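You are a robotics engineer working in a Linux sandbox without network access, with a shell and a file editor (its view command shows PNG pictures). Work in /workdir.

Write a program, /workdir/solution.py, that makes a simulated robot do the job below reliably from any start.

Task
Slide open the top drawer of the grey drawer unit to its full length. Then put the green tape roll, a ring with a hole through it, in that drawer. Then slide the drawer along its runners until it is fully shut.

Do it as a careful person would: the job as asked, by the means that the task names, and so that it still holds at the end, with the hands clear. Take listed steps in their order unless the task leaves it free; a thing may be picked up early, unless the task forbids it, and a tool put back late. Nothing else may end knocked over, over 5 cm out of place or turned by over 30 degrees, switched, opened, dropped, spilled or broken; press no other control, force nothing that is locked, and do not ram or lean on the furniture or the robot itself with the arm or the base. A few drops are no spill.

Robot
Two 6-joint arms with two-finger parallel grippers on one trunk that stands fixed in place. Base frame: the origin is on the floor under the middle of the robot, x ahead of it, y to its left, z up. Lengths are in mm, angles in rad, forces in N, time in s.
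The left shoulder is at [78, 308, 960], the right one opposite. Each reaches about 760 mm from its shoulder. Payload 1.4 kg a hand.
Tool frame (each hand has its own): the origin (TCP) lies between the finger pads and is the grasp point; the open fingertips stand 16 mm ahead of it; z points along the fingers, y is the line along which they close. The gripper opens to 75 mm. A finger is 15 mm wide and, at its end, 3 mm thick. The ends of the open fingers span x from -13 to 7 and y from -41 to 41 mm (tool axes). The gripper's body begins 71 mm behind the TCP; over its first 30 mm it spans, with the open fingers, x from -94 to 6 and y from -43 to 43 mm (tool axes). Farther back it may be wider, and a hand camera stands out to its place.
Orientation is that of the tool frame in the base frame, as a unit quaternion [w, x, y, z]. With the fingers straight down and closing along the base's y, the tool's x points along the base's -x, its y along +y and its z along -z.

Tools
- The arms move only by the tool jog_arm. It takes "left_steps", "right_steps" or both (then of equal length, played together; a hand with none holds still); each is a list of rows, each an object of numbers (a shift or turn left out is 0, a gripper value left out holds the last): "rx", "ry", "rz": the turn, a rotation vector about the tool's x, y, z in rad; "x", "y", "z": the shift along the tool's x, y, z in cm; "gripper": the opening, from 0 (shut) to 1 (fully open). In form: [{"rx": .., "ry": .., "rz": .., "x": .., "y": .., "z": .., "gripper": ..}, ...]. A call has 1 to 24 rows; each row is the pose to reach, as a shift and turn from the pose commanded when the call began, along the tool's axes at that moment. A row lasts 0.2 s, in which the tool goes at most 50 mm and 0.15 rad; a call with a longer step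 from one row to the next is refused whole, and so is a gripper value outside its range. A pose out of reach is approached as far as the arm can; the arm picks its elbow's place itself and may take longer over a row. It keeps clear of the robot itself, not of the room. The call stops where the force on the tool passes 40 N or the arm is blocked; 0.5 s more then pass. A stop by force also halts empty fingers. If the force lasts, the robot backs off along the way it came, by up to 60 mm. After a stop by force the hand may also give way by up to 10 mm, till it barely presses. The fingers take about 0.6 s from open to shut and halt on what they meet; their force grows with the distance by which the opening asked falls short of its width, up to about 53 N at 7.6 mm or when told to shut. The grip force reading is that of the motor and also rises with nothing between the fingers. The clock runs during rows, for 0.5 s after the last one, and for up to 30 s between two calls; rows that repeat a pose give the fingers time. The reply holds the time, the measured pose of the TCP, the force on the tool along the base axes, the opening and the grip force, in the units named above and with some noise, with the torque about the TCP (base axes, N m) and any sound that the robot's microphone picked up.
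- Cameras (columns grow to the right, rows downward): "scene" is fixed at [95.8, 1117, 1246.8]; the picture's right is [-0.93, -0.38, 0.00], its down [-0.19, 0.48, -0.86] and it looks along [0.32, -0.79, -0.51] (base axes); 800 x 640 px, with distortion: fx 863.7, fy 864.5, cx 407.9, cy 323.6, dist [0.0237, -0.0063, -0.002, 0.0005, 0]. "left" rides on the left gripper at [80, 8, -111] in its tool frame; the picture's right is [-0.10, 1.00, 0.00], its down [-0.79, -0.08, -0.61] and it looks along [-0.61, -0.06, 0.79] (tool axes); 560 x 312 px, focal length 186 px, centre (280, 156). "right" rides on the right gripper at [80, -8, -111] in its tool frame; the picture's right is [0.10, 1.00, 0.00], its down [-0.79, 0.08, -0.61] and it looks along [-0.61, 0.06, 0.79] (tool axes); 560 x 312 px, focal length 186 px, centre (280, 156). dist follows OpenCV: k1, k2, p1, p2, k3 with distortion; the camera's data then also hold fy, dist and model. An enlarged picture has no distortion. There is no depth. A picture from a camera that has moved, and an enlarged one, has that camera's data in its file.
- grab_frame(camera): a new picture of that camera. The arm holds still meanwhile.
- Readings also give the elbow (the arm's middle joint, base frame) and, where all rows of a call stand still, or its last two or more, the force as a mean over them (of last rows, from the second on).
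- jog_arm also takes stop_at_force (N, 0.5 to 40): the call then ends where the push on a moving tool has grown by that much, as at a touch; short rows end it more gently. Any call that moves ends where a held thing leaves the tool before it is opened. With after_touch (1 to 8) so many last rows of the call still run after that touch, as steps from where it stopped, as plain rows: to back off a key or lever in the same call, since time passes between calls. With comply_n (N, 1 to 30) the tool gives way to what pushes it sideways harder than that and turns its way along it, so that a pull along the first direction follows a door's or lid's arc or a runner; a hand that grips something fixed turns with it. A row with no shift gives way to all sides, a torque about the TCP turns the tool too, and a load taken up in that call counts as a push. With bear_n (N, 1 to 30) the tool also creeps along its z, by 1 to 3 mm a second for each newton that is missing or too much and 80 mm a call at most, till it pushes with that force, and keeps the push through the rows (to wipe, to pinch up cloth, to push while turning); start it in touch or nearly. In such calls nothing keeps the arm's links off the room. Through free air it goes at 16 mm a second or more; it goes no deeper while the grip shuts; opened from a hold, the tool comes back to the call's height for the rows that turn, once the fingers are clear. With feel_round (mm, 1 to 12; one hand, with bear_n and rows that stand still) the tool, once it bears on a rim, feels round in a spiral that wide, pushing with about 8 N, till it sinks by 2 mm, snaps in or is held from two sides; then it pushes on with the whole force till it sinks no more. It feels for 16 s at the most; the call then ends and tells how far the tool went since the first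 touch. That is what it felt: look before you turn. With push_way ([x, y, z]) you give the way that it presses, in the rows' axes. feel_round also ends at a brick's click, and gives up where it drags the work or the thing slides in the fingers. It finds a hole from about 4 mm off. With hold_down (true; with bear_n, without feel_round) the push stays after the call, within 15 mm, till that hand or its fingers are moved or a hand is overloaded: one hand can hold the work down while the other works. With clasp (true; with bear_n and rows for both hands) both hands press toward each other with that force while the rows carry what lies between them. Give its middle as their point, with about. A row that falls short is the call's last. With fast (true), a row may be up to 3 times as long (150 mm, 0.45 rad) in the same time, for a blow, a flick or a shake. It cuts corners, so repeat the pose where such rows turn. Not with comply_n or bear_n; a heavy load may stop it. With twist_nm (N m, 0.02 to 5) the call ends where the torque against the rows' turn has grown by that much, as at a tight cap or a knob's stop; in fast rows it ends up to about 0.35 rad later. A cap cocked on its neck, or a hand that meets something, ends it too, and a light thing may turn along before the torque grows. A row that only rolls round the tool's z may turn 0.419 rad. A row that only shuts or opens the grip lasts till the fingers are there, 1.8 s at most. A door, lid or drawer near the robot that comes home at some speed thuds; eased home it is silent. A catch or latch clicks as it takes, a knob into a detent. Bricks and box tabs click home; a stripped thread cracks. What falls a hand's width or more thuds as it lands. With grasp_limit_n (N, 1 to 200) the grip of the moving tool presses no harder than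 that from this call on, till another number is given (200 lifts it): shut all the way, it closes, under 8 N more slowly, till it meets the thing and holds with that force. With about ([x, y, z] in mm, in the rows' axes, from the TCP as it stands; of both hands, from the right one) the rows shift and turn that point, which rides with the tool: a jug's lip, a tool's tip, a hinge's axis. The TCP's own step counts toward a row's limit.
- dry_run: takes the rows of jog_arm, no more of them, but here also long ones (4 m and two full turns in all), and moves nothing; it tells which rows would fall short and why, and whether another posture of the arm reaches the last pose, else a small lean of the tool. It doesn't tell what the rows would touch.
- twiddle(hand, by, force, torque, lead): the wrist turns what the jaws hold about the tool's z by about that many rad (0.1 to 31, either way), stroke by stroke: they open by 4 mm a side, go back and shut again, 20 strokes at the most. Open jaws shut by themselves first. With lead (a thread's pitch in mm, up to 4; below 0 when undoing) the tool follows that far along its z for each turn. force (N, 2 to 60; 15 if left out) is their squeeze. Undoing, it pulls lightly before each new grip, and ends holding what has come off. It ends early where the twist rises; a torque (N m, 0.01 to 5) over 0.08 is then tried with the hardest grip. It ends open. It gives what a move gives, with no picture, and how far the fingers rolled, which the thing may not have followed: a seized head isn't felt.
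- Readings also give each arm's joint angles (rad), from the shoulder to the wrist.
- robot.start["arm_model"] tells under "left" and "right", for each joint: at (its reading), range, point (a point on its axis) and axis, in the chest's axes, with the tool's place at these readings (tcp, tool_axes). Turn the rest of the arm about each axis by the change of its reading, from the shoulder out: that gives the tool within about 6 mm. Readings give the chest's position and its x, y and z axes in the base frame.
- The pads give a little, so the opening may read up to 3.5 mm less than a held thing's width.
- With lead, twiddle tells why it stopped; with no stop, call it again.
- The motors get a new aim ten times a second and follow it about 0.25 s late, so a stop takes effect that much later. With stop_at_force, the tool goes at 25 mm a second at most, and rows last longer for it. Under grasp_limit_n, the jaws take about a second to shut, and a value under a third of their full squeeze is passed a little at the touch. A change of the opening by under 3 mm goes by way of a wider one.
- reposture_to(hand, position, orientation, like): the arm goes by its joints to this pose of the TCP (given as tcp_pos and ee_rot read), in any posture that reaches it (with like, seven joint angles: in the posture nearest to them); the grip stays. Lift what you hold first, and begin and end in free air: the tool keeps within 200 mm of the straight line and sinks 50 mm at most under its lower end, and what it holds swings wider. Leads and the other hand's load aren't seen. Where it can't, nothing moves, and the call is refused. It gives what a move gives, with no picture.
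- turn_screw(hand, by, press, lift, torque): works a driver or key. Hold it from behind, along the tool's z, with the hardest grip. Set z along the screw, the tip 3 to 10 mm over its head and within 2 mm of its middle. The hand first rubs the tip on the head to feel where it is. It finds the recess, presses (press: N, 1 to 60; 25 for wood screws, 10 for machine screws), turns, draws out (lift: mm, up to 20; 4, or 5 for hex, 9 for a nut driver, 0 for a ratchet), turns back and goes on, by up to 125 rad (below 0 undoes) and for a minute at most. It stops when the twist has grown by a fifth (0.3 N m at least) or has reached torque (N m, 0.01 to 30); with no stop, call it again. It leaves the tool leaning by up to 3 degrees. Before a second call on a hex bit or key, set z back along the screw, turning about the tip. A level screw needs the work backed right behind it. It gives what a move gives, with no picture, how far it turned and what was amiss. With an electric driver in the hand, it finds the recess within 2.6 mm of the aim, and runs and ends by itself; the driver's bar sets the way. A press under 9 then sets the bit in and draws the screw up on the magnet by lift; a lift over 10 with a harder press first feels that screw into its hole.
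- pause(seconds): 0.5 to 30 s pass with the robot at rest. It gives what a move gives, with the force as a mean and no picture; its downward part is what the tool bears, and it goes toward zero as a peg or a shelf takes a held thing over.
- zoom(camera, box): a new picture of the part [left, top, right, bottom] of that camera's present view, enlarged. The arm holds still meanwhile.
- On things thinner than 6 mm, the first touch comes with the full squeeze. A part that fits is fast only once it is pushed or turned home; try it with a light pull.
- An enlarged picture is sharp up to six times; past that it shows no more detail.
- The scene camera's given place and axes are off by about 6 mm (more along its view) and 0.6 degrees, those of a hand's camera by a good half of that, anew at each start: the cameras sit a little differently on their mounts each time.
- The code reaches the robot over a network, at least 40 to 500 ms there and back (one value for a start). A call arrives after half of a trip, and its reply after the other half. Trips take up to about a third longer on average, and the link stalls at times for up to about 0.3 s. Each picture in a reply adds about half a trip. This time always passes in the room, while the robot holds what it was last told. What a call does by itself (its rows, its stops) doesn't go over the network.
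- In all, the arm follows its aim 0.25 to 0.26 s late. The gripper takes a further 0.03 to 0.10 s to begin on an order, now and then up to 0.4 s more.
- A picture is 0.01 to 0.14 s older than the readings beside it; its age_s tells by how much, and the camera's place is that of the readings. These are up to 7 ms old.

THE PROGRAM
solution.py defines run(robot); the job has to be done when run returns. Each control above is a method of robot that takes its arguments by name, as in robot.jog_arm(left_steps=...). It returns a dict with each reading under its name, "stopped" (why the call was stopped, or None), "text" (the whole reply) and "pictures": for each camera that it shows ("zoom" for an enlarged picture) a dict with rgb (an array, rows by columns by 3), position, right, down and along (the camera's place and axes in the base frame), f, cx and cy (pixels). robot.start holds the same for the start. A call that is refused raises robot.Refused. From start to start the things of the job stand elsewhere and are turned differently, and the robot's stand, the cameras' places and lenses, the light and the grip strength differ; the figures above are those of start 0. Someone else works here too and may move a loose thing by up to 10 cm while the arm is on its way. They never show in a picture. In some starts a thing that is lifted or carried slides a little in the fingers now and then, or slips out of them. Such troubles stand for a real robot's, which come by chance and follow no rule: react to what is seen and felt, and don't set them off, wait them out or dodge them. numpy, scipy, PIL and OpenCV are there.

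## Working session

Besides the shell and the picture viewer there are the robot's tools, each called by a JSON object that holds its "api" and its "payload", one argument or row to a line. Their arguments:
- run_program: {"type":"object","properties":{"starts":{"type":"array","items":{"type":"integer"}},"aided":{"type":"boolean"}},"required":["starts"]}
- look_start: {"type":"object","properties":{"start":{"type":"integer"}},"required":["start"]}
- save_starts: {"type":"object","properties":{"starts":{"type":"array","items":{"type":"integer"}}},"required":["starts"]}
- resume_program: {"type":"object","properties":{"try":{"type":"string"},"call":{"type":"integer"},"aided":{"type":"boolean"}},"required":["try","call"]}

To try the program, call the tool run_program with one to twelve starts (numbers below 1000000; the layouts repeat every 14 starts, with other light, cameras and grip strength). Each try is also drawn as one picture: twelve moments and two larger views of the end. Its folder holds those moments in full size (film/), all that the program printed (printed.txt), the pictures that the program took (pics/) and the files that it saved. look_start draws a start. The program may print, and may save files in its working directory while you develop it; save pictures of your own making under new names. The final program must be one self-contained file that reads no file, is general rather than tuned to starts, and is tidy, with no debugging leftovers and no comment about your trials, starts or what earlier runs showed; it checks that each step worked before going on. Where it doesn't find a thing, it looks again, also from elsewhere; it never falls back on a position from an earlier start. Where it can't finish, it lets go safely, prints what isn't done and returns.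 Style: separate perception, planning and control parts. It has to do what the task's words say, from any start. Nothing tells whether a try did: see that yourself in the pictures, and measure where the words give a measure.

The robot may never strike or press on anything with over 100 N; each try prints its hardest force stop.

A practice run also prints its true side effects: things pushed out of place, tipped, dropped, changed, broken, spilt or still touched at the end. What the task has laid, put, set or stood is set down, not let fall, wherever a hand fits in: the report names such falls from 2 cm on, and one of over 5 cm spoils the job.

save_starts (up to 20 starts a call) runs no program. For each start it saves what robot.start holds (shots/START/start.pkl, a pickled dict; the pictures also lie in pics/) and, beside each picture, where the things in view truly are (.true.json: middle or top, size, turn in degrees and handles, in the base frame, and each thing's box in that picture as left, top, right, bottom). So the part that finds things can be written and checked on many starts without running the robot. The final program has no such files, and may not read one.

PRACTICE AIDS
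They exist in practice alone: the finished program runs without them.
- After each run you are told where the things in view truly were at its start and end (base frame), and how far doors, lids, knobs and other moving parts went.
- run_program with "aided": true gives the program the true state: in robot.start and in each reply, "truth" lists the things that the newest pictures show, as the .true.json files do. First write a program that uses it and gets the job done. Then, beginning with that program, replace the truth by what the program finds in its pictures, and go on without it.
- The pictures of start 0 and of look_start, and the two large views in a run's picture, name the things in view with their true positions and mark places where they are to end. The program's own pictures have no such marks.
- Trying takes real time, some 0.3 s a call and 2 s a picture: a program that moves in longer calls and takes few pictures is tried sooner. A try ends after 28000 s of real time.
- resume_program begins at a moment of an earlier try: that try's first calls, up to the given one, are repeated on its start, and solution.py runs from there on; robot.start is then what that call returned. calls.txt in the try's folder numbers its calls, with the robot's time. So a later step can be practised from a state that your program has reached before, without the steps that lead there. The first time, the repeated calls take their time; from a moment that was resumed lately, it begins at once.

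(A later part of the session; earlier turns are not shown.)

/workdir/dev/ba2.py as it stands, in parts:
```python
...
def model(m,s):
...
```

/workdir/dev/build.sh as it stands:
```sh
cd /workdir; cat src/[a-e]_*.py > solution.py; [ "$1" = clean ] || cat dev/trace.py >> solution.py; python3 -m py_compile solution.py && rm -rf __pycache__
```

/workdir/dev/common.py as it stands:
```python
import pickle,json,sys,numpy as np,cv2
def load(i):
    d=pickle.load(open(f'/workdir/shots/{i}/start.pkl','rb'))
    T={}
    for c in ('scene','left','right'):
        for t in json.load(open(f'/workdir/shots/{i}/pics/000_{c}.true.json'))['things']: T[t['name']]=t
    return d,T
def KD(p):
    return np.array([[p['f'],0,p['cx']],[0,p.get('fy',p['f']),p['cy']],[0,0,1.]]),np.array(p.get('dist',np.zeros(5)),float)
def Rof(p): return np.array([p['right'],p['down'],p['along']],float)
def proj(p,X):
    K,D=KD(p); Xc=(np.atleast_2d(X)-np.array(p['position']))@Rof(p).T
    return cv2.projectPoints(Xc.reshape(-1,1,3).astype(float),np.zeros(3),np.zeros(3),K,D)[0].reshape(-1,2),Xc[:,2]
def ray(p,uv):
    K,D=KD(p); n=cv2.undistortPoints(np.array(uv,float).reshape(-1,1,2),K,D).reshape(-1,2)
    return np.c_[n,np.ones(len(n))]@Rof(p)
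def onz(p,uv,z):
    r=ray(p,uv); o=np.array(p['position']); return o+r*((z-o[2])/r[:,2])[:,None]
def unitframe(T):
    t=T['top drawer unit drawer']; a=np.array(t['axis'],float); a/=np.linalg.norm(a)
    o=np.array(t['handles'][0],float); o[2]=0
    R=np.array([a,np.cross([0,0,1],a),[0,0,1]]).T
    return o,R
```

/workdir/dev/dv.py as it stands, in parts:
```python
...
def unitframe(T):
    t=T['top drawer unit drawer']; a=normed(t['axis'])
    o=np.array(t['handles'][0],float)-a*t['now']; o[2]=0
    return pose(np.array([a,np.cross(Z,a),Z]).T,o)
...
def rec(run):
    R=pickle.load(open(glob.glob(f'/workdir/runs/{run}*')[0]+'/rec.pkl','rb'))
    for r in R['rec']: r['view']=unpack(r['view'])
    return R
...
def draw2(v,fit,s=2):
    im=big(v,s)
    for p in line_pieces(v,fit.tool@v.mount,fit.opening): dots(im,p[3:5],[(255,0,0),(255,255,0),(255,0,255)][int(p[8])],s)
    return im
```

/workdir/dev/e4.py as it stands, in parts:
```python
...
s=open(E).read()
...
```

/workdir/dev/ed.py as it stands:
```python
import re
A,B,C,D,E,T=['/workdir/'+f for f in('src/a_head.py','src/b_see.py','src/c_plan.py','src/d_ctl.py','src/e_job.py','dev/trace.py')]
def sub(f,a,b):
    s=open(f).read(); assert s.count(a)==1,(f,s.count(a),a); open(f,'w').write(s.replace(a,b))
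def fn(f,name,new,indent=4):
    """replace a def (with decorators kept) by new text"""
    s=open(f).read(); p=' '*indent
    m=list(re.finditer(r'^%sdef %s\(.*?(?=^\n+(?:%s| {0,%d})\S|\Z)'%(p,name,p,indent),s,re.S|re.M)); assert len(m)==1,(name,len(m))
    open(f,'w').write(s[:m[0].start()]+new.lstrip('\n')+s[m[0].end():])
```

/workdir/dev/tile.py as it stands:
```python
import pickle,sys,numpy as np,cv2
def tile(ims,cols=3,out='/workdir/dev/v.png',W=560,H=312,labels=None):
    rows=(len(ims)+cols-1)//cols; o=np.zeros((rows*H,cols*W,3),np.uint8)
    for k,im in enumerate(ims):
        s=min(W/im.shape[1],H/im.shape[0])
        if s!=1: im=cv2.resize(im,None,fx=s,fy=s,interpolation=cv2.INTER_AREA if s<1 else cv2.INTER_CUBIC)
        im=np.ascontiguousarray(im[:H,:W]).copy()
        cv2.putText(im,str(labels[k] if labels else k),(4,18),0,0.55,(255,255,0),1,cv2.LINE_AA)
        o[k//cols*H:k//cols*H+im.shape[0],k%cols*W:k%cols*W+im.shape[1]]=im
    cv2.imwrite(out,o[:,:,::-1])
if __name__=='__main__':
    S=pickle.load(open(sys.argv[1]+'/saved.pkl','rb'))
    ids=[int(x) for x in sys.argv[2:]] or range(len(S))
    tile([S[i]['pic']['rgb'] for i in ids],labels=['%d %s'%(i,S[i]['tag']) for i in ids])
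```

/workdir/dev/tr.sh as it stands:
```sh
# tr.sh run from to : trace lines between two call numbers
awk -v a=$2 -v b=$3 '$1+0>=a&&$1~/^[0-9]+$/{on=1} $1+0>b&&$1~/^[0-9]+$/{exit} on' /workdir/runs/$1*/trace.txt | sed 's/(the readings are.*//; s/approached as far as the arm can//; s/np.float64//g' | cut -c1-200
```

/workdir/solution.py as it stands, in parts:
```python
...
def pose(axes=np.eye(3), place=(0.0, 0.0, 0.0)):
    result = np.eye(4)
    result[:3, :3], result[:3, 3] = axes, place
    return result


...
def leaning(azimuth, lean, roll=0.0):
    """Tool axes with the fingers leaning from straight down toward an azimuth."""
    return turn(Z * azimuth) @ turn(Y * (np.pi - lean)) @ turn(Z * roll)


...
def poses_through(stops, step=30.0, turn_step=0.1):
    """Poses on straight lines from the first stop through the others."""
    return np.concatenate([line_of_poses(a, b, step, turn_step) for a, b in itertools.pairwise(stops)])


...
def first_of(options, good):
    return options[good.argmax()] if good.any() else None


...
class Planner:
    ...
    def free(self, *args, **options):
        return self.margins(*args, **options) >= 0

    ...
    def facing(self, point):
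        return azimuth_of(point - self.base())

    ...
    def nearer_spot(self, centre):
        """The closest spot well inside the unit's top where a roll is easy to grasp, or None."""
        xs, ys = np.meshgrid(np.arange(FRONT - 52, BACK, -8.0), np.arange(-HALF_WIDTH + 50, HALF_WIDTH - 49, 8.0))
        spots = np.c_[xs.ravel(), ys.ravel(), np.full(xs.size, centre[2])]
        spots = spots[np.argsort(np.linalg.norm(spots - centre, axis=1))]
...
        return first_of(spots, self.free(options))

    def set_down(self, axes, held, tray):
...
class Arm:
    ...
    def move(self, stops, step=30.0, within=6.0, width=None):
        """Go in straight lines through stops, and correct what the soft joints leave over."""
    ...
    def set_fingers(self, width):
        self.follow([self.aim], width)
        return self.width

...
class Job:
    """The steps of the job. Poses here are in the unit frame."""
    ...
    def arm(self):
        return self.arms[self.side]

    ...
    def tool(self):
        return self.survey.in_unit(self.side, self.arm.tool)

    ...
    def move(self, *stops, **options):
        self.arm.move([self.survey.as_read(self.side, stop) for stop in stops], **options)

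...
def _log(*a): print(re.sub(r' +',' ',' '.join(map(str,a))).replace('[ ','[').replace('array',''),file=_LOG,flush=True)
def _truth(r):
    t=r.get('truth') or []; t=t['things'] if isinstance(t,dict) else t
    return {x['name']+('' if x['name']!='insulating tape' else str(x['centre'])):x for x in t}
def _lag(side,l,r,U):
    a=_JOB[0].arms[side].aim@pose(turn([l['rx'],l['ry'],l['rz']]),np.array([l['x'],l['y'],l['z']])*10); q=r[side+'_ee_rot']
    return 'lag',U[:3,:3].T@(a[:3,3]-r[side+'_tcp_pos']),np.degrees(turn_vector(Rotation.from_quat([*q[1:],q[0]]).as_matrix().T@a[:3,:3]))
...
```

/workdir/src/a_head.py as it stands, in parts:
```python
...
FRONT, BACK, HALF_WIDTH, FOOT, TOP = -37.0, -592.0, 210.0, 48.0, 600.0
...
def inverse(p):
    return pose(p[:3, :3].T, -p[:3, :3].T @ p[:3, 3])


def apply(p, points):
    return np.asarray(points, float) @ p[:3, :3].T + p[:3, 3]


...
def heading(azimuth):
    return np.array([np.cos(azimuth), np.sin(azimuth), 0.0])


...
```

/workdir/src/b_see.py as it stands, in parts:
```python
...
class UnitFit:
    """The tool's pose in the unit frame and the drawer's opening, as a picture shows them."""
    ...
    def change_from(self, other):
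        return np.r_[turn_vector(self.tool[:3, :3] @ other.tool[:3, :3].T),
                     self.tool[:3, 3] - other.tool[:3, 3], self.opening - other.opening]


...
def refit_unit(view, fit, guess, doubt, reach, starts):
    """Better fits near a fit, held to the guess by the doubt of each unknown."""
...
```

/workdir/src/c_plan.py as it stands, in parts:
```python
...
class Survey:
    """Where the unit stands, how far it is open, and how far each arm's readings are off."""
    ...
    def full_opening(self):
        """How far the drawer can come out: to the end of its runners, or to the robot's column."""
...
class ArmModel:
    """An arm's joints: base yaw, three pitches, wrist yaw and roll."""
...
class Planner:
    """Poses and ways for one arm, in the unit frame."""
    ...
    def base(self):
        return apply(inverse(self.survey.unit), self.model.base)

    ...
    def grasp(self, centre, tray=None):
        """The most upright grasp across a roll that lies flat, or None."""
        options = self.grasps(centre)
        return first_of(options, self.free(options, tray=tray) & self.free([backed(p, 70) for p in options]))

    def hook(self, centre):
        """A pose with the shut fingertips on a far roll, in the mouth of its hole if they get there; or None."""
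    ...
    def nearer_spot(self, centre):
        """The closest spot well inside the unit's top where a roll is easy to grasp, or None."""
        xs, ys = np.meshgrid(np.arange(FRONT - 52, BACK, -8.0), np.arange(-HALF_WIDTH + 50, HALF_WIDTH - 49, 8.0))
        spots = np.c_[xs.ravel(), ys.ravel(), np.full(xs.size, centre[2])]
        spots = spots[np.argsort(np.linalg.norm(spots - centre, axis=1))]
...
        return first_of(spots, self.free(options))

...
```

```bash
cd /workdir; sh dev/build.sh; for r in runs/01[5-7]_*; do grep -h HELD $r/trace.txt | sed 's/np.float64//g; s/guess.*//; s/HELD//' | tr -d '\n' | cut -c1-150; echo; done | head -30; cd dev; cat > t9.py <<'EOF'
from dv import *
for i in range(14):
    d,T=load(i); U=unitframe(T); sv=Survey(); sv.unit=U; sv.opening=sv.full_opening()
    c=apply(inverse(U),T['insulating tape']['centre'])
    Ps=[Planner(s,ArmModel(d['arm_model'][s],np.array(d['chest position'])),sv) for s in(('left','right') if abs(U[1,0])>.3 else ('right','left'))]
    out=''
    for r in (0,60,100):
        for a in range(12 if r else 1):
            p=c+r*heading(a*np.pi/6)
            if not(BACK+31<p[0]<FRONT-31 and abs(p[1])<HALF_WIDTH-31): out+='.'; continue
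            out+='g' if Ps[0].grasp(p) is not None else 'G' if Ps[1].grasp(p) is not None else ('h' if Ps[0].nearer_spot(p) is not None else 'n') if Ps[0].hook(p) is not None else 'H' if Ps[1].hook(p) is not None else 'X'
        out+=' '
    print(i,c,out)
EOF
python3 t9.py
```

```text
81  (([0.3, -0. , 11. ]), [-0.44, -0.01, -0.9]) 84  (([-0.6, -0.8, 12.1]), [-0.44, -0.02, -0.9]) 

82  (([3.6, 0.9, 12.8]), [-0.63, -0.02, -0.77]) 84  (([2.6, 0.2, 14.8]), [-0.63, -0.02, -0.77]) 

92  (([1.9, 0.3, 15.1]), [-0.6, -0.0, -0.8]) 95  (([0.3, -0.2, 17.7]), [-0.6, -0.0, -0.8]) 

86  (([2.6, -0.1, 11.4]), [-0.41, 0.06, -0.91]) 89  (([1. , -0.4, 13.7]), [-0.4, 0.05, -0.92]) 

79  (([1.8, 0.2, 13.7]), [-0.29, 0.02, -0.96]) 82  (([-0.1, -0.4, 16.5]), [-0.27, 0.01, -0.96]) 

83  (([-3.4, -0.5, 10.3]), [-0.19, 0.02, -0.98]) 86  (([-3.5, -0.2, 10.3]), [-0.19, 0.02, -0.98]) 

92  (([8.1, -0.5, 20. ]), [-0.51, 0.05, -0.86]) 96  (([6.8, -1.3, 22. ]), [-0.49, 0.04, -0.87]) 

77  (([-0.5, 0.2, 9.9]), [0.05, -0.0, -1.0]) 80  (([-1.6, -0.3, 11.1]), [0.07, 0.01, -1.0]) 

102  (([-2.9, 0.1, 7.2]), [0.04, 0.02, -1.0]) 104  (([-5.4, -1.4, 9.7]), [0.1, 0.05, -0.99]) 

89  (([-0.7, 0.4, 12.7]), [-0.59, 0.0, -0.81]) 91  (([-0.7, 0.7, 14. ]), [-0.59, 0.01, -0.81]) 

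78  (([-2.1, 0.1, 13.8]), [-0.22, 0.05, -0.97]) 81  (([-3. , -0.3, 14.7]), [-0.2, 0.05, -0.98]) 

84  (([-1.2, 0.1, 10.7]), [-0.37, -0.01, -0.93]) 87  (([-3. , 0.3, 11.7]), [-0.36, -0.02, -0.93]) 

85  (([3.1, 0.4, 11.8]), [-0.39, 0.06, -0.92]) 88  (([1.6, -0.5, 13.6]), [-0.38, 0.06, -0.92]) 

94  (([0.4, -0.1, 11.1]), [-0.57, -0.0, -0.82]) 97  (([-1.5, 0.3, 14.2]), [-0.58, -0.01, -0.81]) 

147  (([2. , -0.2, 14.5]), [-0.59, 0.01, -0.81]) 150  (([2.7, 0.3, 20.2]), [-0.58, -0.03, -0.81]) 

0 [-215.7 -171.8  609. ] g ggggggg..... ggggggg..... 
1 [-234.1  -29.   609. ] g ggggghgggggg gggghhhggggg 
2 [-367.  -87.  609.] g ggghhhhhhggg ggghhXhhh.gg 
3 [-121.6  -90.5  609. ] g .ggggggggggg ..ggggggg.g. 
4 [-241.8 -140.   609. ] g gggggggg...g ggggggg..... 
5 [-240.4 -101.8  609. ] g gggggggggggg ggggghhg...g 
6 [-242.5   81.3  609. ] g ggghhhhhgggg ggg.hhhhgggg 
7 [-183.   26.  609.] h ggghhhXXXhhh ggghhXXXXhhg 
8 [-229.8 -153.4  609. ] g ggggggg..... ggggggg..... 
9 [-128.  -57.  609.] h .ghhhXXXXhhh ..ghhXXXXHh. 
10 [-239.    22.6  609. ] g ggghhhhhgggg ggghhhhhgggg 
11 [-239.7   68.6  609. ] g gghhhhhhgggg gghhXXhhgggg 
12 [-134.  -24.  609.] h gghhhhXXXhhh ..ghhXXXXhh. 
13 [-250.3   12.7  609. ] g ggghhhhhgggg ggghhhhhgggg 
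```

```bash
cd /workdir/dev; cat > t10.py <<'EOF'
from dv import *
import os,re
for run in sorted(glob.glob('/workdir/runs/0[1-9]*_*')):
    if not os.path.exists(run+'/rec.pkl'): continue
    R=pickle.load(open(run+'/rec.pkl','rb'))
    if not R.get('true'): continue
    U=R['true'][0]; last=None; dragged=False; sh=np.array([78,308*(1 if abs(U[1,0])>.3 else -1),960]); first=True
    for l in open(run+'/trace.txt'):
        if '>> drag' in l: dragged=True
        m=re.search(r'TAPE.* true \(\(\[([^\]]*)\]',l)
        if m:
            p=np.array([float(x) for x in m[1].split(',')])
            if p[2]<600: continue
            if last is not None and np.linalg.norm(p-last)>12:
                print(run[14:],l.split()[0],'drag?' if dragged else 'MOVED',last,p,'%.0f mm; reach %.0f -> %.0f'%(np.linalg.norm(p-last),np.linalg.norm(apply(U,last)-sh),np.linalg.norm(apply(U,p)-sh))); dragged=False
            last=p
d,T=load(9); U=unitframe(T); sv=Survey(); sv.unit=U; sv.opening=455
P=Planner('right',ArmModel(d['arm_model']['right'],np.array(d['chest position'])),sv); print(P.model.base)
b=P.base()
for az in (190,200,210):
    for r in range(660,760,2):
        c=b*(1,1,0)+r*heading(np.radians(az))+Z*609.5; h=P.hook(c)
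        if h is None: print(az,r,'lean',np.degrees(np.arccos(-last_h[2,2])),'3d',np.linalg.norm(c-b)); break
        last_h=h
EOF
python3 t10.py
```

```text
010_start2 66 drag? [-367.  -87.  609.] [-301.2 -142.8  609. ] 86 mm; reach 705 -> 636
010_start7 58 drag? [-183.   26.  609.] [-92.  49. 609.] 94 mm; reach 757 -> 676
010_start9 67 drag? [-128.  -57.  609.] [-154.    7.  609.] 69 mm; reach 763 -> 766
010_start9 92 drag? [-154.    7.  609.] [-72.  34. 609.] 86 mm; reach 766 -> 690
013_start0 61 MOVED [-215.7 -171.8  609. ] [-147.1 -108.9  609. ] 93 mm; reach 601 -> 568
013_start12 76 drag? [-134.  -24.  609.] [-81. 101. 609.] 136 mm; reach 758 -> 684
013_start2 77 drag? [-367.  -87.  609.] [-431.3 -114.6  609. ] 70 mm; reach 705 -> 750
013_start2 96 drag? [-431.3 -114.6  609. ] [-349.3 -134.4  609. ] 84 mm; reach 750 -> 676
013_start7 91 drag? [-183.   26.  609.] [-106.   53.  609.] 82 mm; reach 757 -> 686
014_start2 115 drag? [-367.  -87.  609.] [-338.7  -96.9  609. ] 30 mm; reach 705 -> 679
014_start7 82 drag? [-183.   26.  609.] [-106.   52.  609.] 81 mm; reach 757 -> 686
016_start16 78 drag? [-367.  -87.  609.] [-336.6  -96.2  609. ] 32 mm; reach 705 -> 677
016_start18 81 MOVED [-241.8 -140.   609. ] [-159.8 -159.8  609. ] 84 mm; reach 629 -> 562
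016_start23 74 drag? [-128.  -57.  609.] [-82.  69. 609.] 134 mm; reach 763 -> 690
017_start33 70 MOVED [-240.4 -101.8  609. ] [-263.  -41.  609.] 65 mm; reach 640 -> 679
017_start34 112 MOVED [-242.5   81.3  609. ] [-293.4  164.8  609. ] 98 mm; reach 696 -> 776
017_start34 133 drag? [-293.4  164.8  609. ] [-213.5  111.7  609. ] 96 mm; reach 776 -> 692
017_start35 73 drag? [-183.   26.  609.] [-102.   38.  609.] 82 mm; reach 757 -> 687
017_start40 86 drag? [-134.  -24.  609.] [-84. 145. 609.] 176 mm; reach 758 -> 681
[  59.9 -300.   959.9]
190 728 lean 57.49999999999997 3d 807.9382154595734
200 728 lean 57.499999999999986 3d 807.9382154595734
210 728 lean 57.499999999999986 3d 807.9382154595734
```

```bash
cd /workdir/dev && python3 - <<'EOF'
from ed import *
sub(C,'''        options = [pose(leaning(self.facing(spot), np.radians(37)), spot + Z * 12) for spot in spots]
        return first_of(spots, self.free(options))
''','''        options = [pose(leaning(self.facing(spot), lean), spot + Z * 12)
                   for lean in np.radians([38, 41]) for spot in spots]
        return first_of(np.vstack([spots, spots]), self.free(options))
''')
EOF
cat > drop.py <<'EOF'

# ---- development: let the roll go in mid-carry, once ----
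_carry=Job.carry; _DROPPED=[]
def _dropping(s,*stops,**k):
    if len(stops)>1 and not _DROPPED:
        _DROPPED.append(1)
        path=poses_through([s.here,*stops[:-1]],5.0); x=[-40,10,60][int(s.robot.start['left_tcp_pos'][0]*10)%3]
        i=min(np.searchsorted(path[:,0,3],x),len(path)-1)
        s.move(path[i],step=18.0); _log('DROP at',s.tool[:3,3]); s.arm.set_fingers(75.); s.arm.set_fingers(0.); stops=stops[2:]
    return _carry(s,*stops,**k)
Job.carry=_dropping
EOF
cd ..; sh dev/build.sh; cat dev/drop.py >> solution.py
```

```text
(no output)
```

{"api": "run_program", "payload": {
  "starts": [42,45,48,49,51,44],
  "aided": true
}}

```text
start 42: the program ran to its end; ended at 223 s after 156 calls; force stops 0; side effects: tape was dropped, not set down; insulating tape was let fall 12 cm into its place; picture: runs/018_start42/film.png
truly, at the start (base frame, mm): top drawer unit drawer middle [647.0, 435.0, 503.0], slid to 0.0 (shut 0.0, open 455.0); insulating tape middle [507.0, 539.0, 609.0], turned -120.0 degrees; pliers middle [158.0, 615.0, 758.0], turned 15.0 degrees; parts scale middle [-7.0, 467.0, 759.0], turned -45.0 degrees; pencil middle [321.0, 781.0, 754.0], turned -37.0 degrees
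truly, at the end (base frame, mm): top drawer unit drawer middle [647.0, 435.0, 503.0], slid to 0.0 (shut 0.0, open 455.0); pliers middle [158.0, 615.0, 758.0], turned 15.0 degrees; parts scale middle [-7.0, 467.0, 759.0], turned -45.0 degrees; cell tester middle [232.0, 763.0, 759.0], turned -45.0 degrees; pencil middle [321.0, 781.0, 754.0], turned -37.0 degrees
truly, parts that move: top drawer unit drawer slides from 0 (shut) to 455 (open) mm: 0 at the start, 0 to 455 on the way, 0 at the end; middle drawer unit drawer slides from 0 (shut) to 455 (open) mm: 0 at the start, 0 to 0 on the way, 0 at the end
Done: find the drawer unit
Done: open the top drawer fully
  the roll is not where it was seen
  the roll slipped from the fingers
Done: put the green tape roll in the drawer
Done: shut the drawer

start 45: the program ran to its end; ended at 247 s after 174 calls; force stops 1, the hardest at 40 N; side effects: none; picture: runs/018_start45/film.png
truly, at the start (base frame, mm): top drawer unit drawer middle [611.0, 470.0, 503.0], slid to 0.0 (shut 0.0, open 455.0); insulating tape middle [463.0, 450.0, 609.0], turned -106.0 degrees; pliers middle [123.0, 650.0, 758.0], turned 15.0 degrees; parts scale middle [-42.0, 502.0, 759.0], turned -45.0 degrees; pencil middle [286.0, 817.0, 754.0], turned -37.0 degrees; pen pot middle [375.0, 856.0, 799.0], turned -45.0 degrees
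truly, at the end (base frame, mm): top drawer unit drawer middle [611.0, 470.0, 503.0], slid to 0.0 (shut 0.0, open 455.0); insulating tape middle [754.0, 552.0, 500.0], turned -156.0 degrees; pliers middle [123.0, 650.0, 758.0], turned 15.0 degrees; parts scale middle [-42.0, 502.0, 759.0], turned -45.0 degrees; pencil middle [286.0, 817.0, 754.0], turned -37.0 degrees
truly, parts that move: top drawer unit drawer slides from 0 (shut) to 455 (open) mm: 0 at the start, 0 to 434.5 on the way, 0 at the end; middle drawer unit drawer slides from 0 (shut) to 455 (open) mm: 0 at the start, 0 to 0 on the way, 0 at the end
Done: find the drawer unit
  the left arm stopped in row 4 (left hand): the force on the tool passed its limit at 40 N (the readings are from after the stop); the commanded pose is now the measured one
Done: open the top drawer fully
  the roll is not where it was seen
  the roll slipped from the fingers
Done: put the green tape roll in the drawer
Done: shut the drawer

start 48: the program ran to its end; ended at 270 s after 153 calls; force stops 0; side effects: tape was dropped, not set down; insulating tape was let fall 11 cm into its place; picture: runs/018_start48/film.png
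truly, at the start (base frame, mm): top drawer unit drawer middle [611.0, 470.0, 503.0], slid to 0.0 (shut 0.0, open 455.0); insulating tape middle [670.0, 414.0, 609.0], turned 161.0 degrees; parts scale middle [-42.0, 502.0, 759.0], turned -45.0 degrees
truly, at the end (base frame, mm): top drawer unit drawer middle [611.0, 470.0, 503.0], slid to -0.0 (shut 0.0, open 455.0); insulating tape middle [728.0, 605.0, 500.0], turned 152.0 degrees; parts scale middle [-42.0, 502.0, 759.0], turned -45.0 degrees
truly, parts that move: top drawer unit drawer slides from 0 (shut) to 455 (open) mm: 0 at the start, 0 to 434.5 on the way, -0 at the end; middle drawer unit drawer slides from 0 (shut) to 455 (open) mm: 0 at the start, 0 to 0 on the way, 0 at the end
Done: find the drawer unit
  the drawer's front is against the robot's column, about 428 of 455 mm out
Done: open the top drawer fully
  the roll slipped from the fingers
Done: put the green tape roll in the drawer
Done: shut the drawer

start 49: the program ran to its end; ended at 297 s after 192 calls; force stops 0; side effects: tape was dropped, not set down; insulating tape was let fall 12 cm into its place; picture: runs/018_start49/film.png
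truly, at the start (base frame, mm): top drawer unit drawer middle [765.0, -50.0, 503.0], slid to 0.0 (shut 0.0, open 455.0); insulating tape middle [707.0, -76.0, 609.0], turned -124.0 degrees; parts scale middle [325.0, 435.0, 759.0], turned -90.0 degrees; pliers middle [547.0, 423.0, 758.0], turned -30.0 degrees
truly, at the end (base frame, mm): top drawer unit drawer middle [765.0, -50.0, 503.0], slid to 0.0 (shut 0.0, open 455.0); insulating tape middle [899.0, -103.0, 500.0], turned -135.0 degrees; parts scale middle [325.0, 435.0, 759.0], turned -90.0 degrees; pliers middle [547.0, 423.0, 758.0], turned -30.0 degrees
truly, parts that move: top drawer unit drawer slides from 0 (shut) to 455 (open) mm: 0 at the start, 0 to 433 on the way, 0 at the end; middle drawer unit drawer slides from 0 (shut) to 455 (open) mm: 0 at the start, 0 to 0 on the way, 0 at the end
Done: find the drawer unit
  the drawer's front is against the robot's column, about 433 of 455 mm out
Done: open the top drawer fully
  the roll slipped from the fingers
  the right arm did not reach its goal
Done: put the green tape roll in the drawer
Done: shut the drawer

start 51: the program ran to its end; ended at 296 s after 179 calls; force stops 0; side effects: tape was dropped, not set down; insulating tape was let fall 11 cm into its place; picture: runs/018_start51/film.png
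truly, at the start (base frame, mm): top drawer unit drawer middle [815.0, -100.0, 503.0], slid to 0.0 (shut 0.0, open 455.0); insulating tape middle [702.0, -43.0, 609.0], turned -52.0 degrees; parts scale tare button middle [289.0, 330.0, 769.0], slid to -0.0 (shut 0.0, open 2.0); parts scale middle [375.0, 385.0, 759.0], turned -90.0 degrees; pliers middle [597.0, 373.0, 758.0], turned -30.0 degrees
truly, at the end (base frame, mm): top drawer unit drawer middle [815.0, -100.0, 503.0], slid to 0.0 (shut 0.0, open 455.0); parts scale tare button middle [289.0, 330.0, 769.0], slid to -0.0 (shut 0.0, open 2.0); parts scale middle [375.0, 385.0, 759.0], turned -90.0 degrees; pliers middle [597.0, 373.0, 758.0], turned -30.0 degrees
truly, parts that move: top drawer unit drawer slides from 0 (shut) to 455 (open) mm: 0 at the start, 0 to 455 on the way, 0 at the end; parts scale tare button slides from 0 (shut) to 2 (open) mm: -0 at the start, -0 to -0 on the way, -0 at the end; middle drawer unit drawer slides from 0 (shut) to 455 (open) mm: 0 at the start, 0 to 0 on the way, 0 at the end
Done: find the drawer unit
Done: open the top drawer fully
  the roll slipped from the fingers
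Done: put the green tape roll in the drawer
Done: shut the drawer

start 44: the program ran to its end; ended at 197 s after 136 calls; force stops 0; side effects: tape was dropped, not set down; insulating tape was let fall 12 cm into its place; picture: runs/018_start44/film.png
truly, at the start (base frame, mm): top drawer unit drawer middle [611.0, 399.0, 503.0], slid to 0.0 (shut 0.0, open 455.0); insulating tape middle [639.0, 550.0, 609.0], turned -12.0 degrees; pliers middle [123.0, 580.0, 758.0], turned 15.0 degrees; pencil middle [286.0, 746.0, 754.0], turned -37.0 degrees; pen pot middle [375.0, 785.0, 799.0], turned -45.0 degrees; parts scale middle [-42.0, 431.0, 759.0], turned -45.0 degrees
truly, at the end (base frame, mm): top drawer unit drawer middle [611.0, 399.0, 503.0], slid to 0.4 (shut 0.0, open 455.0); insulating tape middle [761.0, 477.0, 500.0], turned -14.0 degrees; pliers middle [123.0, 580.0, 758.0], turned 15.0 degrees; pencil middle [286.0, 746.0, 754.0], turned -37.0 degrees; cell tester middle [197.0, 728.0, 759.0], turned -45.0 degrees; pen pot middle [375.0, 785.0, 799.0], turned -45.0 degrees; parts scale middle [-42.0, 431.0, 759.0], turned -45.0 degrees
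truly, parts that move: top drawer unit drawer slides from 0 (shut) to 455 (open) mm: 0 at the start, 0 to 414.5 on the way, 0.4 at the end; middle drawer unit drawer slides from 0 (shut) to 455 (open) mm: 0 at the start, 0 to 0 on the way, 0 at the end
Done: find the drawer unit
  the drawer's front is against the robot's column, about 407 of 455 mm out
Done: open the top drawer fully
  the roll slipped from the fingers
Done: put the green tape roll in the drawer
Done: shut the drawer
```

```bash
cd /workdir; for r in runs/018_*; do echo == $r; sed -n '/DROP/,/stroke -1/p' $r/trace.txt | grep -E "DROP|TAPE|>> (pick|drag|lay|lower)|!!|grasp|hook|set_down" | sed 's/np.float64//g' | cut -c1-170; done; sh dev/tr.sh 018_start45 18 48
```

```text
== runs/018_start42
DROP at [-37.3 -107.5 639.7]
!! lay_in_drawer the roll slipped from the fingers
93 TAPE None true (([-6.4, -98.3, 500. ]), 180) (([154.1, -8.5, 500. ]), 0)
94 TAPE None true (([-6.4, -98.3, 500. ]), 180) (([154.1, -8.5, 500. ]), 0)
98 TAPE None true (([-6.4, -98.3, 500. ]), 180)
101 TAPE (([-8.9, -98.9, 495.3]), [0.31, -0.04, 0.95]) true (([-6.4, -98.3, 500. ]), 180) (([154.1, -8.5, 500. ]), 0)
>> pick
== runs/018_start44
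DROP at [13.4 55.8 642.3]
!! lay_in_drawer the roll slipped from the fingers
83 TAPE (([3.2, 59.7, 490.6]), [-0.01, -0.02, 1.0]) true (([12.7, 50.9, 500. ]), 0) (([82. , -59.4, 500. ]), 0)
>> pick
== runs/018_start45
DROP at [63.9 -4.7 641.6]
!! lay_in_drawer the roll slipped from the fingers
107 TAPE None true (([58.7, -4.9, 510. ]), 21)
108 TAPE (([58.3, 20.4, 477.4]), [-0.06, 0.29, 0.96]) true (([58.7, -4.9, 510. ]), 21) (([64.3, -60.1, 500. ]), 0)
>> pick
 grasp left [58.5 19. 510. ] lean 0 az 99
112 TAPE (([63.8, -4.8, 508.6]), [-0.04, 0.26, 0.97]) true (([58.7, -4.9, 510. ]), 21) (([64.3, -60.1, 500. ]), 0)
118 TAPE (([66.2, -4.1, 508.1]), [-0.06, 0.29, 0.96]) true (([58.7, -4.9, 510. ]), 21) (([64.3, -60.1, 500. ]), 0)
121 TAPE (([66.7, -2.9, 507.6]), [-0.06, 0.3, 0.95]) true (([58.7, -4.9, 510. ]), 21) (([64.3, -60.1, 500. ]), 0)
>> lay_in_drawer
 set_down left [34.9 47.7 518.3] lean 0 az 54
>> lower_onto 490.0
134 TAPE (([37.9, 44.5, 498.2]), [-0.14, -0.16, 0.98]) true (([35.4, 42.4, 500. ]), 0) (([65.8, -64.3, 500. ]), 0)
== runs/018_start48
DROP at [12.8 -24. 660.2]
!! lay_in_drawer the roll slipped from the fingers
90 TAPE (([4.4, -15.3, 503.5]), [-0.02, -0.04, 1.0]) true (([12. , -24.7, 500. ]), 0)
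>> pick
 grasp left [11.5 -14.7 510.5] lean 43 az -175
95 TAPE (([20. , -22.8, 497.6]), [0.03, 0.01, 1.0]) true (([12. , -24.7, 500. ]), 0)
98 TAPE (([15.9, -24.5, 497.8]), [0.01, 0.0, 1.0]) true (([12. , -24.7, 500. ]), 0)
100 TAPE (([15.4, -24.4, 499.7]), [0.01, 0.01, 1.0]) true (([12. , -24.7, 500. ]), 0)
>> lay_in_drawer
 set_down left [27.7 -11.8 510.2] lean 43 az -175
>> lower_onto 490.0
114 TAPE (([19.7, -11.2, 491.5]), [0.0, -0.0, 1.0]) true (([15.6, -12.7, 500. ]), 0)
== runs/018_start49
DROP at [62.2 38.3 642.6]
!! lay_in_drawer the roll slipped from the fingers
95 TAPE (([51.3, 37.9, 498.1]), [0.05, 0.01, 1.0]) true (([54., 43., 500.]), 0) (([18., -60., 500.]), 0)
>> pick
 grasp right [51. 40.1 510.5] lean 5 az -83
99 TAPE (([56.5, 22.8, 495. ]), [-0.04, 0.13, 0.99]) true (([54., 43., 500.]), 0) (([18., -60., 500.]), 0)
105 TAPE (([56. , 22. , 495.5]), [-0.02, 0.11, 0.99]) true (([54., 43., 500.]), 0) (([18., -60., 500.]), 0)
!! pick the right arm did not reach its goal
111 TAPE (([54.3, 23.5, 494.8]), [-0.06, 0.17, 0.98]) true (([53., 42., 500.]), 0) (([18., -60., 500.]), 0)
>> pick
 grasp right [54.7 25.8 510.5] lean 5 az -102
115 TAPE (([56.8, 37.5, 498. ]), [0.01, 0.14, 0.99]) true (([53., 42., 500.]), 0) (([18., -60., 500.]), 0)
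121 TAPE (([58.4, 34.8, 497.1]), [0.02, 0.11, 0.99]) true (([53., 42., 500.]), 0) (([18., -60., 500.]), 0)
124 TAPE (([59. , 33.4, 497.4]), [0.02, 0.09, 1.0]) true (([53., 42., 500.]), 0) (([18., -60., 500.]), 0)
>> lay_in_drawer
 set_down right [59.2 49.8 510.9] lean 5 az -102
>> lower_onto 490.0
137 TAPE (([57.4, 52.3, 498.5]), [0.01, 0.16, 0.99]) true (([58., 53., 500.]), 0) (([18., -60., 500.]), 0)
== runs/018_start51
DROP at [30.6 61.8 639.4]
!! lay_in_drawer the roll slipped from the fingers
97 TAPE (([25.7, 62.8, 496.6]), [0.04, 0.01, 1.0]) true (([26., 62., 500.]), 0) (([51., -60., 500.]), 0)
>> pick
 grasp right [31.5 62.9 511.4] lean 30 az -179
102 TAPE (([30.1, 62.7, 497.8]), [0.05, 0.0, 1.0]) true (([26., 62., 500.]), 0) (([51., -60., 500.]), 0)
106 TAPE (([30.1, 65.8, 498.2]), [0.04, 0.0, 1.0]) true (([26., 62., 500.]), 0) (([51., -60., 500.]), 0)
109 TAPE (([30. , 65.8, 498.7]), [0.03, -0.0, 1.0]) true (([26., 62., 500.]), 0) (([51., -60., 500.]), 0)
>> lay_in_drawer
 set_down right [39.5 48.5 510.3] lean 30 az -179
>> lower_onto 490.0
122 TAPE (([29.6, 46.6, 497. ]), [0.04, -0.0, 1.0]) true (([28., 47., 500.]), 0) (([51., -60., 500.]), 0)
18 t37 l 4 [243.9 0.4 562.3] lag [3.9 3.2 4.1] [0.3 -0.2 -0.2] F [-1 1 -6] w 38.3 
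>> stroke 1
>> choose_hold 1
 HOLD left 135.0 430.0 [-52.5 120. 546. ] [-0.0, 0.0, -1.0] [0.0, -1.0, -0.0] None
>> take_hold
20 t41 l 7 [176.9 121.2 618.9] lag [-0.8 -3. -2.9] [0.5 0.6 -0.1] F [2 -7 5] w 66.5 
21 FIT score 77 share 0.75 open 225.6 true 231.2 chg [-1.2 -0. 1. ] [0.8 1.4 -6.6 -3.6] yaw -136.7 mount [-3.4 -0.1 -1. ]
23 t43 l 1 [175.6 109.9 607.8] lag [-3.3 7.1 7.3] [-0.2 -1.5 -0. ] F [-1 5 -6] w 66.5 
24 t44 l 1 [173.4 120.6 617.5] lag [-3.7 6.5 7.7] [-0.2 -1.4 -0. ] F [0 -2 -2] w 66.5 
25 FIT score 74 share 0.72 open 226.8 true 231.2 chg [0.6 0.2 0.2] [2.5 -1.3 -1.8 1.3] yaw -136.9 mount [-3.4 -0.1 -1. ]
26 t45 l 2 [172.1 130. 607.9] lag [-1.5 -3.5 -7.2] [0.3 0.6 0.1] F [2 -7 5] w 66.5 
27 t46 l 2 [172.8 122.4 592.2] lag [0. -5.9 -6.4] [0.4 0.8 0.1] F [0 0 1] w 66.5 
28 t48 l 6 [174.9 115.6 544.4] lag [-0.5 -1.5 -4.8] [0.2 0.1 0.1] F [2 -6 5] w 66.5 
29 t49 l 1 [173.8 122.8 546.2] lag [0. -4.4 -5.1] [0.4 0.8 0.1] F [2 -5 5] w 66.5 
30 t50 l 1 [176.1 123.3 545.8] lag [-2.3 -4.8 -4.7] [-0. 0.6 0.3] F [1 -1 2] w 30.2 
>> slide 1 203.19
31 t54 l 19 [344.4 128.3 547. ] lag [13.9 -9.9 -5.9] [1.9 1.4 0.8] F [-6 -7 7] w 29.6 
32 t55 l 2 [360.6 129.4 547.6] lag [14. -10.9 -6.5] [2. 1.6 0.8] F [-4 2 1] w 29.6 
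33 t57 l 3 [357.6 130.8 547.7] lag [2.4 -3.8 -3.1] [2. 1. 1.1] F [1 -1 0] w 29.6 
34 t58 l 1 [361.6 129.3 547.1] lag [-1.6 -2.3 -2.5] [0.5 0.8 0.5] F [1 1 0] w 66.2 
35 t59 l 5 [359.4 125.5 611.6] lag [1.6 1.5 4.5] [0.5 0.1 0.2] F [1 4 -4] w 66.2 
>> stroke 1
>> choose_hold 1
 HOLD left 85.0 190.0 [0. -172. 536.] [-0.0, 0.0, -1.0] [1.0, -0.0, -0.0] 90.0
>> take_hold
37 t66 l 19 [93.9 -172.6 592.2] lag [-3.4 0.1 -0.5] [0.1 -0.8 -0.2] F [-1 1 -3] w 51.7 
38 FIT score 69 share 0.70 open 411.3 true 415.1 chg [-1.4 1.8 -0.5] [21.9 -2.1 6.6 0. ] yaw -136.9 mount [-3.4 -0.1 -1. ]
39 t68 l 4 [82.9 -170.7 569.1] lag [3.6 -1.3 -3.5] [0.1 0.9 -0. ] F [3 -1 4] w 51.7 
40 t69 l 1 [89.4 -172.5 566. ] lag [4.2 -0.8 -3.5] [0.2 0.6 -0. ] F [0 0 1] w 51.7 
41 t70 l 4 [93.1 -173.6 549.8] lag [1.1 0.9 -17.3] [0.3 0.2 -0. ] F [0 0 0] w 51.7 stopped in row 4 (left hand): the force on the tool passed its limit at 40 N 
42 t71 l 1 [93.1 -173.6 549.7] lag [0. 0. 0.1] [0. 0. 0.] F [0 0 1] w 51.7 
43 t72 l 4 [93.5 -172.6 601.5] lag [-0.1 -0.7 3.3] [0.1 -0.2 -0.1] F [-1 -1 -4] w 51.7 
!! take_hold the left arm stopped in row 4 (left hand): the force on the tool passed its limit at 40 N 
!! stroke the left arm stopped in row 4 (left hand): the force on the tool passed its limit at 40 N 
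>> stroke 1
>> choose_hold 1
 HOLD left 105.0 430.0 [0. 172. 536.] [-0.2, 0.0, -0.98] [0.98, -0.0, -0.2] 220.0
>> take_hold
45 t77 l 13 [227.9 173.7 595.1] lag [1.6 -1.9 -5. ] [-0.8 -0.1 -0. ] F [-1 0 0] w 51.7 
46 t78 l 1 [230.9 171. 588.8] lag [1.6 -0.9 -3.9] [-0.3 -0.2 -0.1] F [0 -2 2] w 51.7 
47 FIT score 78 share 0.76 open 411.3 true 415.1 chg [3.3 -2.7 0.1] [-5.6 -10. 14.5 0. ] yaw -138.8 mount [-3.4 -0.1 -1. ]
48 t80 l 4 [225.7 175.8 565.2] lag [1.8 -4.7 -3.7] [-0.3 -0.4 0.1] F [0 -8 5] w 51.7 
```

```bash
cd /workdir/dev; grep FIT ../runs/018_start45/trace.txt | cut -c1-140 | head -9;  grep FIT ../runs/018_start49/trace.txt | cut -c1-140 | sed -n 8,16p; cat > t6.py <<'EOF'
from dv import *
ims=[]
for run,n in (('018_start45',38),('018_start49',98),('017_start32',109)):
    r=[r for r in rec(run)['rec'] if r['kind']=='unit' and r['n']==n][0]
    ims+=[draw2(r['view'],UnitFit(**r['guess'])),draw2(r['view'],UnitFit(**r['fit']))]
tile(ims,2,W=840,H=468)
EOF
python3 t6.py
```

```text
6 FIT score 98 share 0.69 open 0.0 true 0.0 chg [4.9 1. 2.9] [-1.5 -14.1 1. 0. ] yaw -134.5 mount [-3.4 -0.1 -1. ]
9 FIT score 102 share 0.66 open 0.0 true 0.0 chg [-0.4 0.2 -0.1] [1.9 3.2 1.3 -0. ] yaw -136.7 mount [-3.4 -0.1 -1. ]
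21 FIT score 77 share 0.75 open 225.6 true 231.2 chg [-1.2 -0. 1. ] [0.8 1.4 -6.6 -3.6] yaw -136.7 mount [-3.4 -0.1 -1. ]
25 FIT score 74 share 0.72 open 226.8 true 231.2 chg [0.6 0.2 0.2] [2.5 -1.3 -1.8 1.3] yaw -136.9 mount [-3.4 -0.1 -1. ]
38 FIT score 69 share 0.70 open 411.3 true 415.1 chg [-1.4 1.8 -0.5] [21.9 -2.1 6.6 0. ] yaw -136.9 mount [-3.4 -0.1 -1. ]
47 FIT score 78 share 0.76 open 411.3 true 415.1 chg [3.3 -2.7 0.1] [-5.6 -10. 14.5 0. ] yaw -138.8 mount [-3.4 -0.1 -1. ]
70 FIT score 125 share 0.69 open 440.7 true 434.5 chg [-1.8 0.5 0.1] [-10.9 4.6 -16.1 4. ] yaw -138.2 mount [-3.4 -0.1 -1. ]
73 FIT score 144 share 0.79 open 442.2 true 434.5 chg [-0.1 0.7 0.1] [-3. 4.6 0.8 1.5] yaw -138.1 mount [-3.4 -0.1 -1. ]
78 FIT score 62 share 0.83 open 446.8 true 434.5 chg [-1.3 0.4 -0.3] [-10.2 9.1 -0. 0. ] yaw -137.9 mount [-3.5 -0.2 -1.3]
63 FIT score 75 share 0.81 open 433.1 true 433.0 chg [-1.6 -2.8 1.3] [-3.7 1.5 1.8 0. ] yaw -178.7 mount [-0.6 -0.4 -6.9]
77 FIT score 73 share 0.77 open 433.1 true 433.0 chg [0.6 1.5 -0.4] [1.5 -5. 1.4 0. ] yaw -178.8 mount [-0.4 -0.6 -7.1]
98 FIT score 67 share 0.76 open 434.9 true 433.0 chg [1.1 -0.1 -0.9] [-0.4 -12.5 -5.9 1.8] yaw -179.1 mount [-0.4 -0.7 -7.2]
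114 FIT score 71 share 0.78 open 436.2 true 433.0 chg [0.1 0.4 0.2] [4. 12.7 1.9 1.3] yaw -179.2 mount [-0.4 -0.7 -7.2]
132 FIT score 65 share 0.83 open 436.6 true 433.0 chg [-0. -0. -0.1] [-4.4 4.1 1.8 0.4] yaw -179.2 mount [-0.4 -0.7 -7.2]
141 FIT score 106 share 0.75 open 436.7 true 433.0 chg [-0.1 1.7 -0.1] [-4. 0.6 1.8 0.1] yaw -179.1 mount [-0.4 -0.7 -7.2]
153 FIT score 81 share 0.73 open 191.0 true 193.1 chg [0.7 -0.6 0.3] [-2.8 3.6 -2.7 0.6] yaw -179.3 mount [-0.4 -0.7 -7.2]
156 FIT score 77 share 0.68 open 191.7 true 193.1 chg [0.6 -0. -0. ] [0.9 -0.5 -0.1 0.7] yaw -179.4 mount [-0.4 -0.7 -7.2]
169 FIT score 93 share 0.71 open 91.2 true 92.7 chg [-2.3 -1. 0.8] [4.9 2.1 -2.2 0.2] yaw -179.5 mount [-0.4 -0.7 -7.2]
```

View /workdir/dev/v.png

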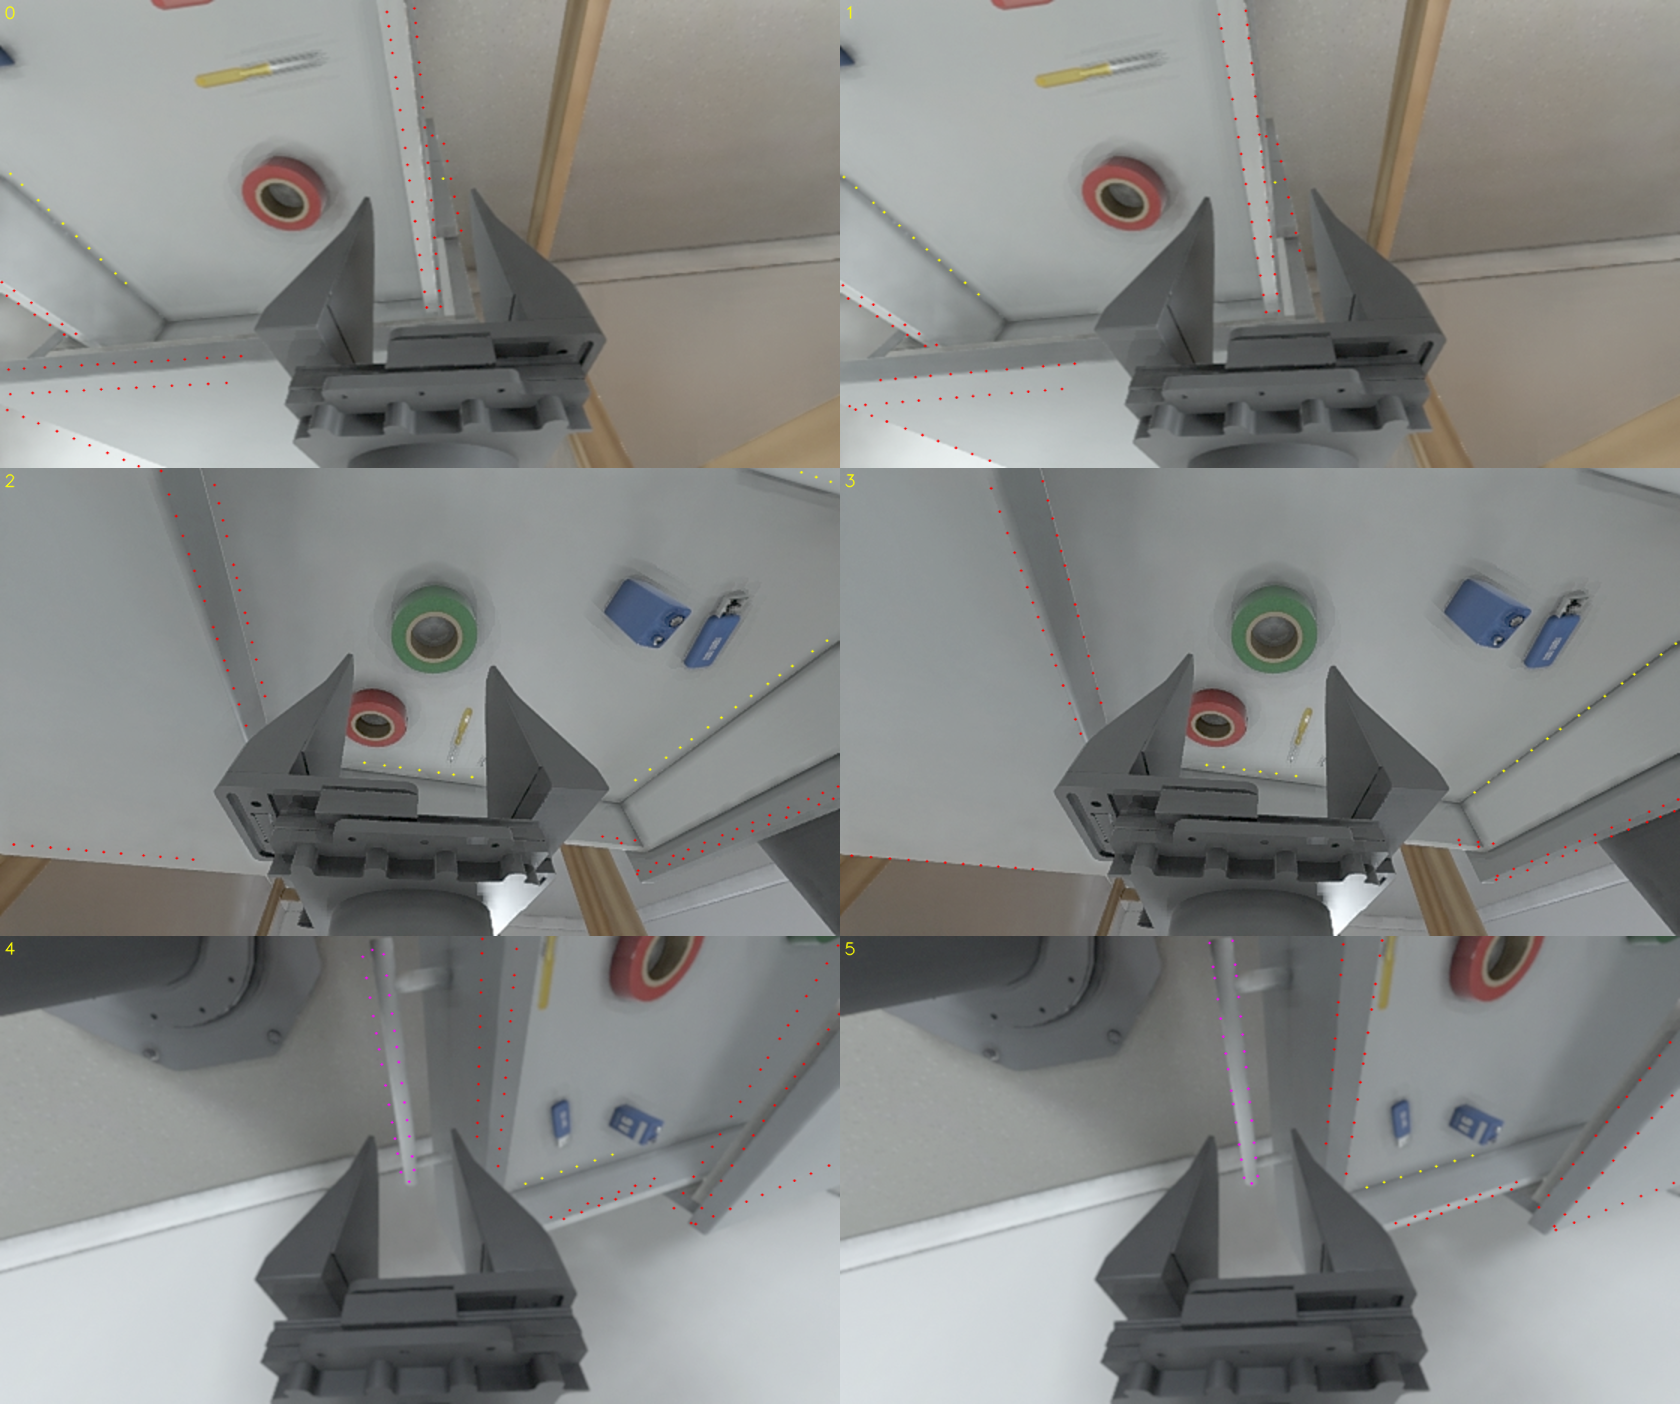

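```bash
cd /workdir/dev; cat > t6.py <<'EOF'
from dv import *
ims=[]
for run,n in (('018_start45',38),):
    r=[r for r in rec(run)['rec'] if r['kind']=='unit' and r['n']==n][0]
    view,guess=r['view'],UnitFit(**r['guess']); a,b,c=r['doubt']; doubt=np.r_[[a]*3,[b]*3,c]; print(doubt)
    fits=refit_unit(view,guess,guess,doubt,45,3000)
    for f in fits: print('first',round(f.score),f.change_from(guess)[3:])
    for reach in (10,6,5): fits=[b for f in fits for b in refit_unit(view,f,guess,doubt,reach,1)]
    for f in fits:
        print('%.1f %.2f'%(f.score,f.share),np.degrees(f.change_from(guess)[:3]),f.change_from(guess)[3:]); ims.append(draw2(view,f))
tile(ims,2,W=840,H=468)
EOF
python3 t6.py
```

```text
[ 0.  0.  0. 12. 12. 12. 10.]
first 72 [-13.9  -1.9   9.6   0. ]
first 66 [20.1 -2.1  6.4  0. ]
first 62 [ -6.4 -13.9  14.4   0. ]
first 58 [-45.7  -1.8  13.9   0. ]
67.5 0.69 [-2.1  1.9 -0.6] [-14.2  -1.6  11.    0. ]
69.5 0.70 [-1.4  1.8 -0.5] [21.9 -2.1  6.6  0. ]
61.0 0.64 [-2.5  0.6 -0.5] [ -1.9 -14.6  23.1   0. ]
51.5 0.61 [-2.7  1.9 -0.1] [-39.9  -1.4  15.    0. ]
```

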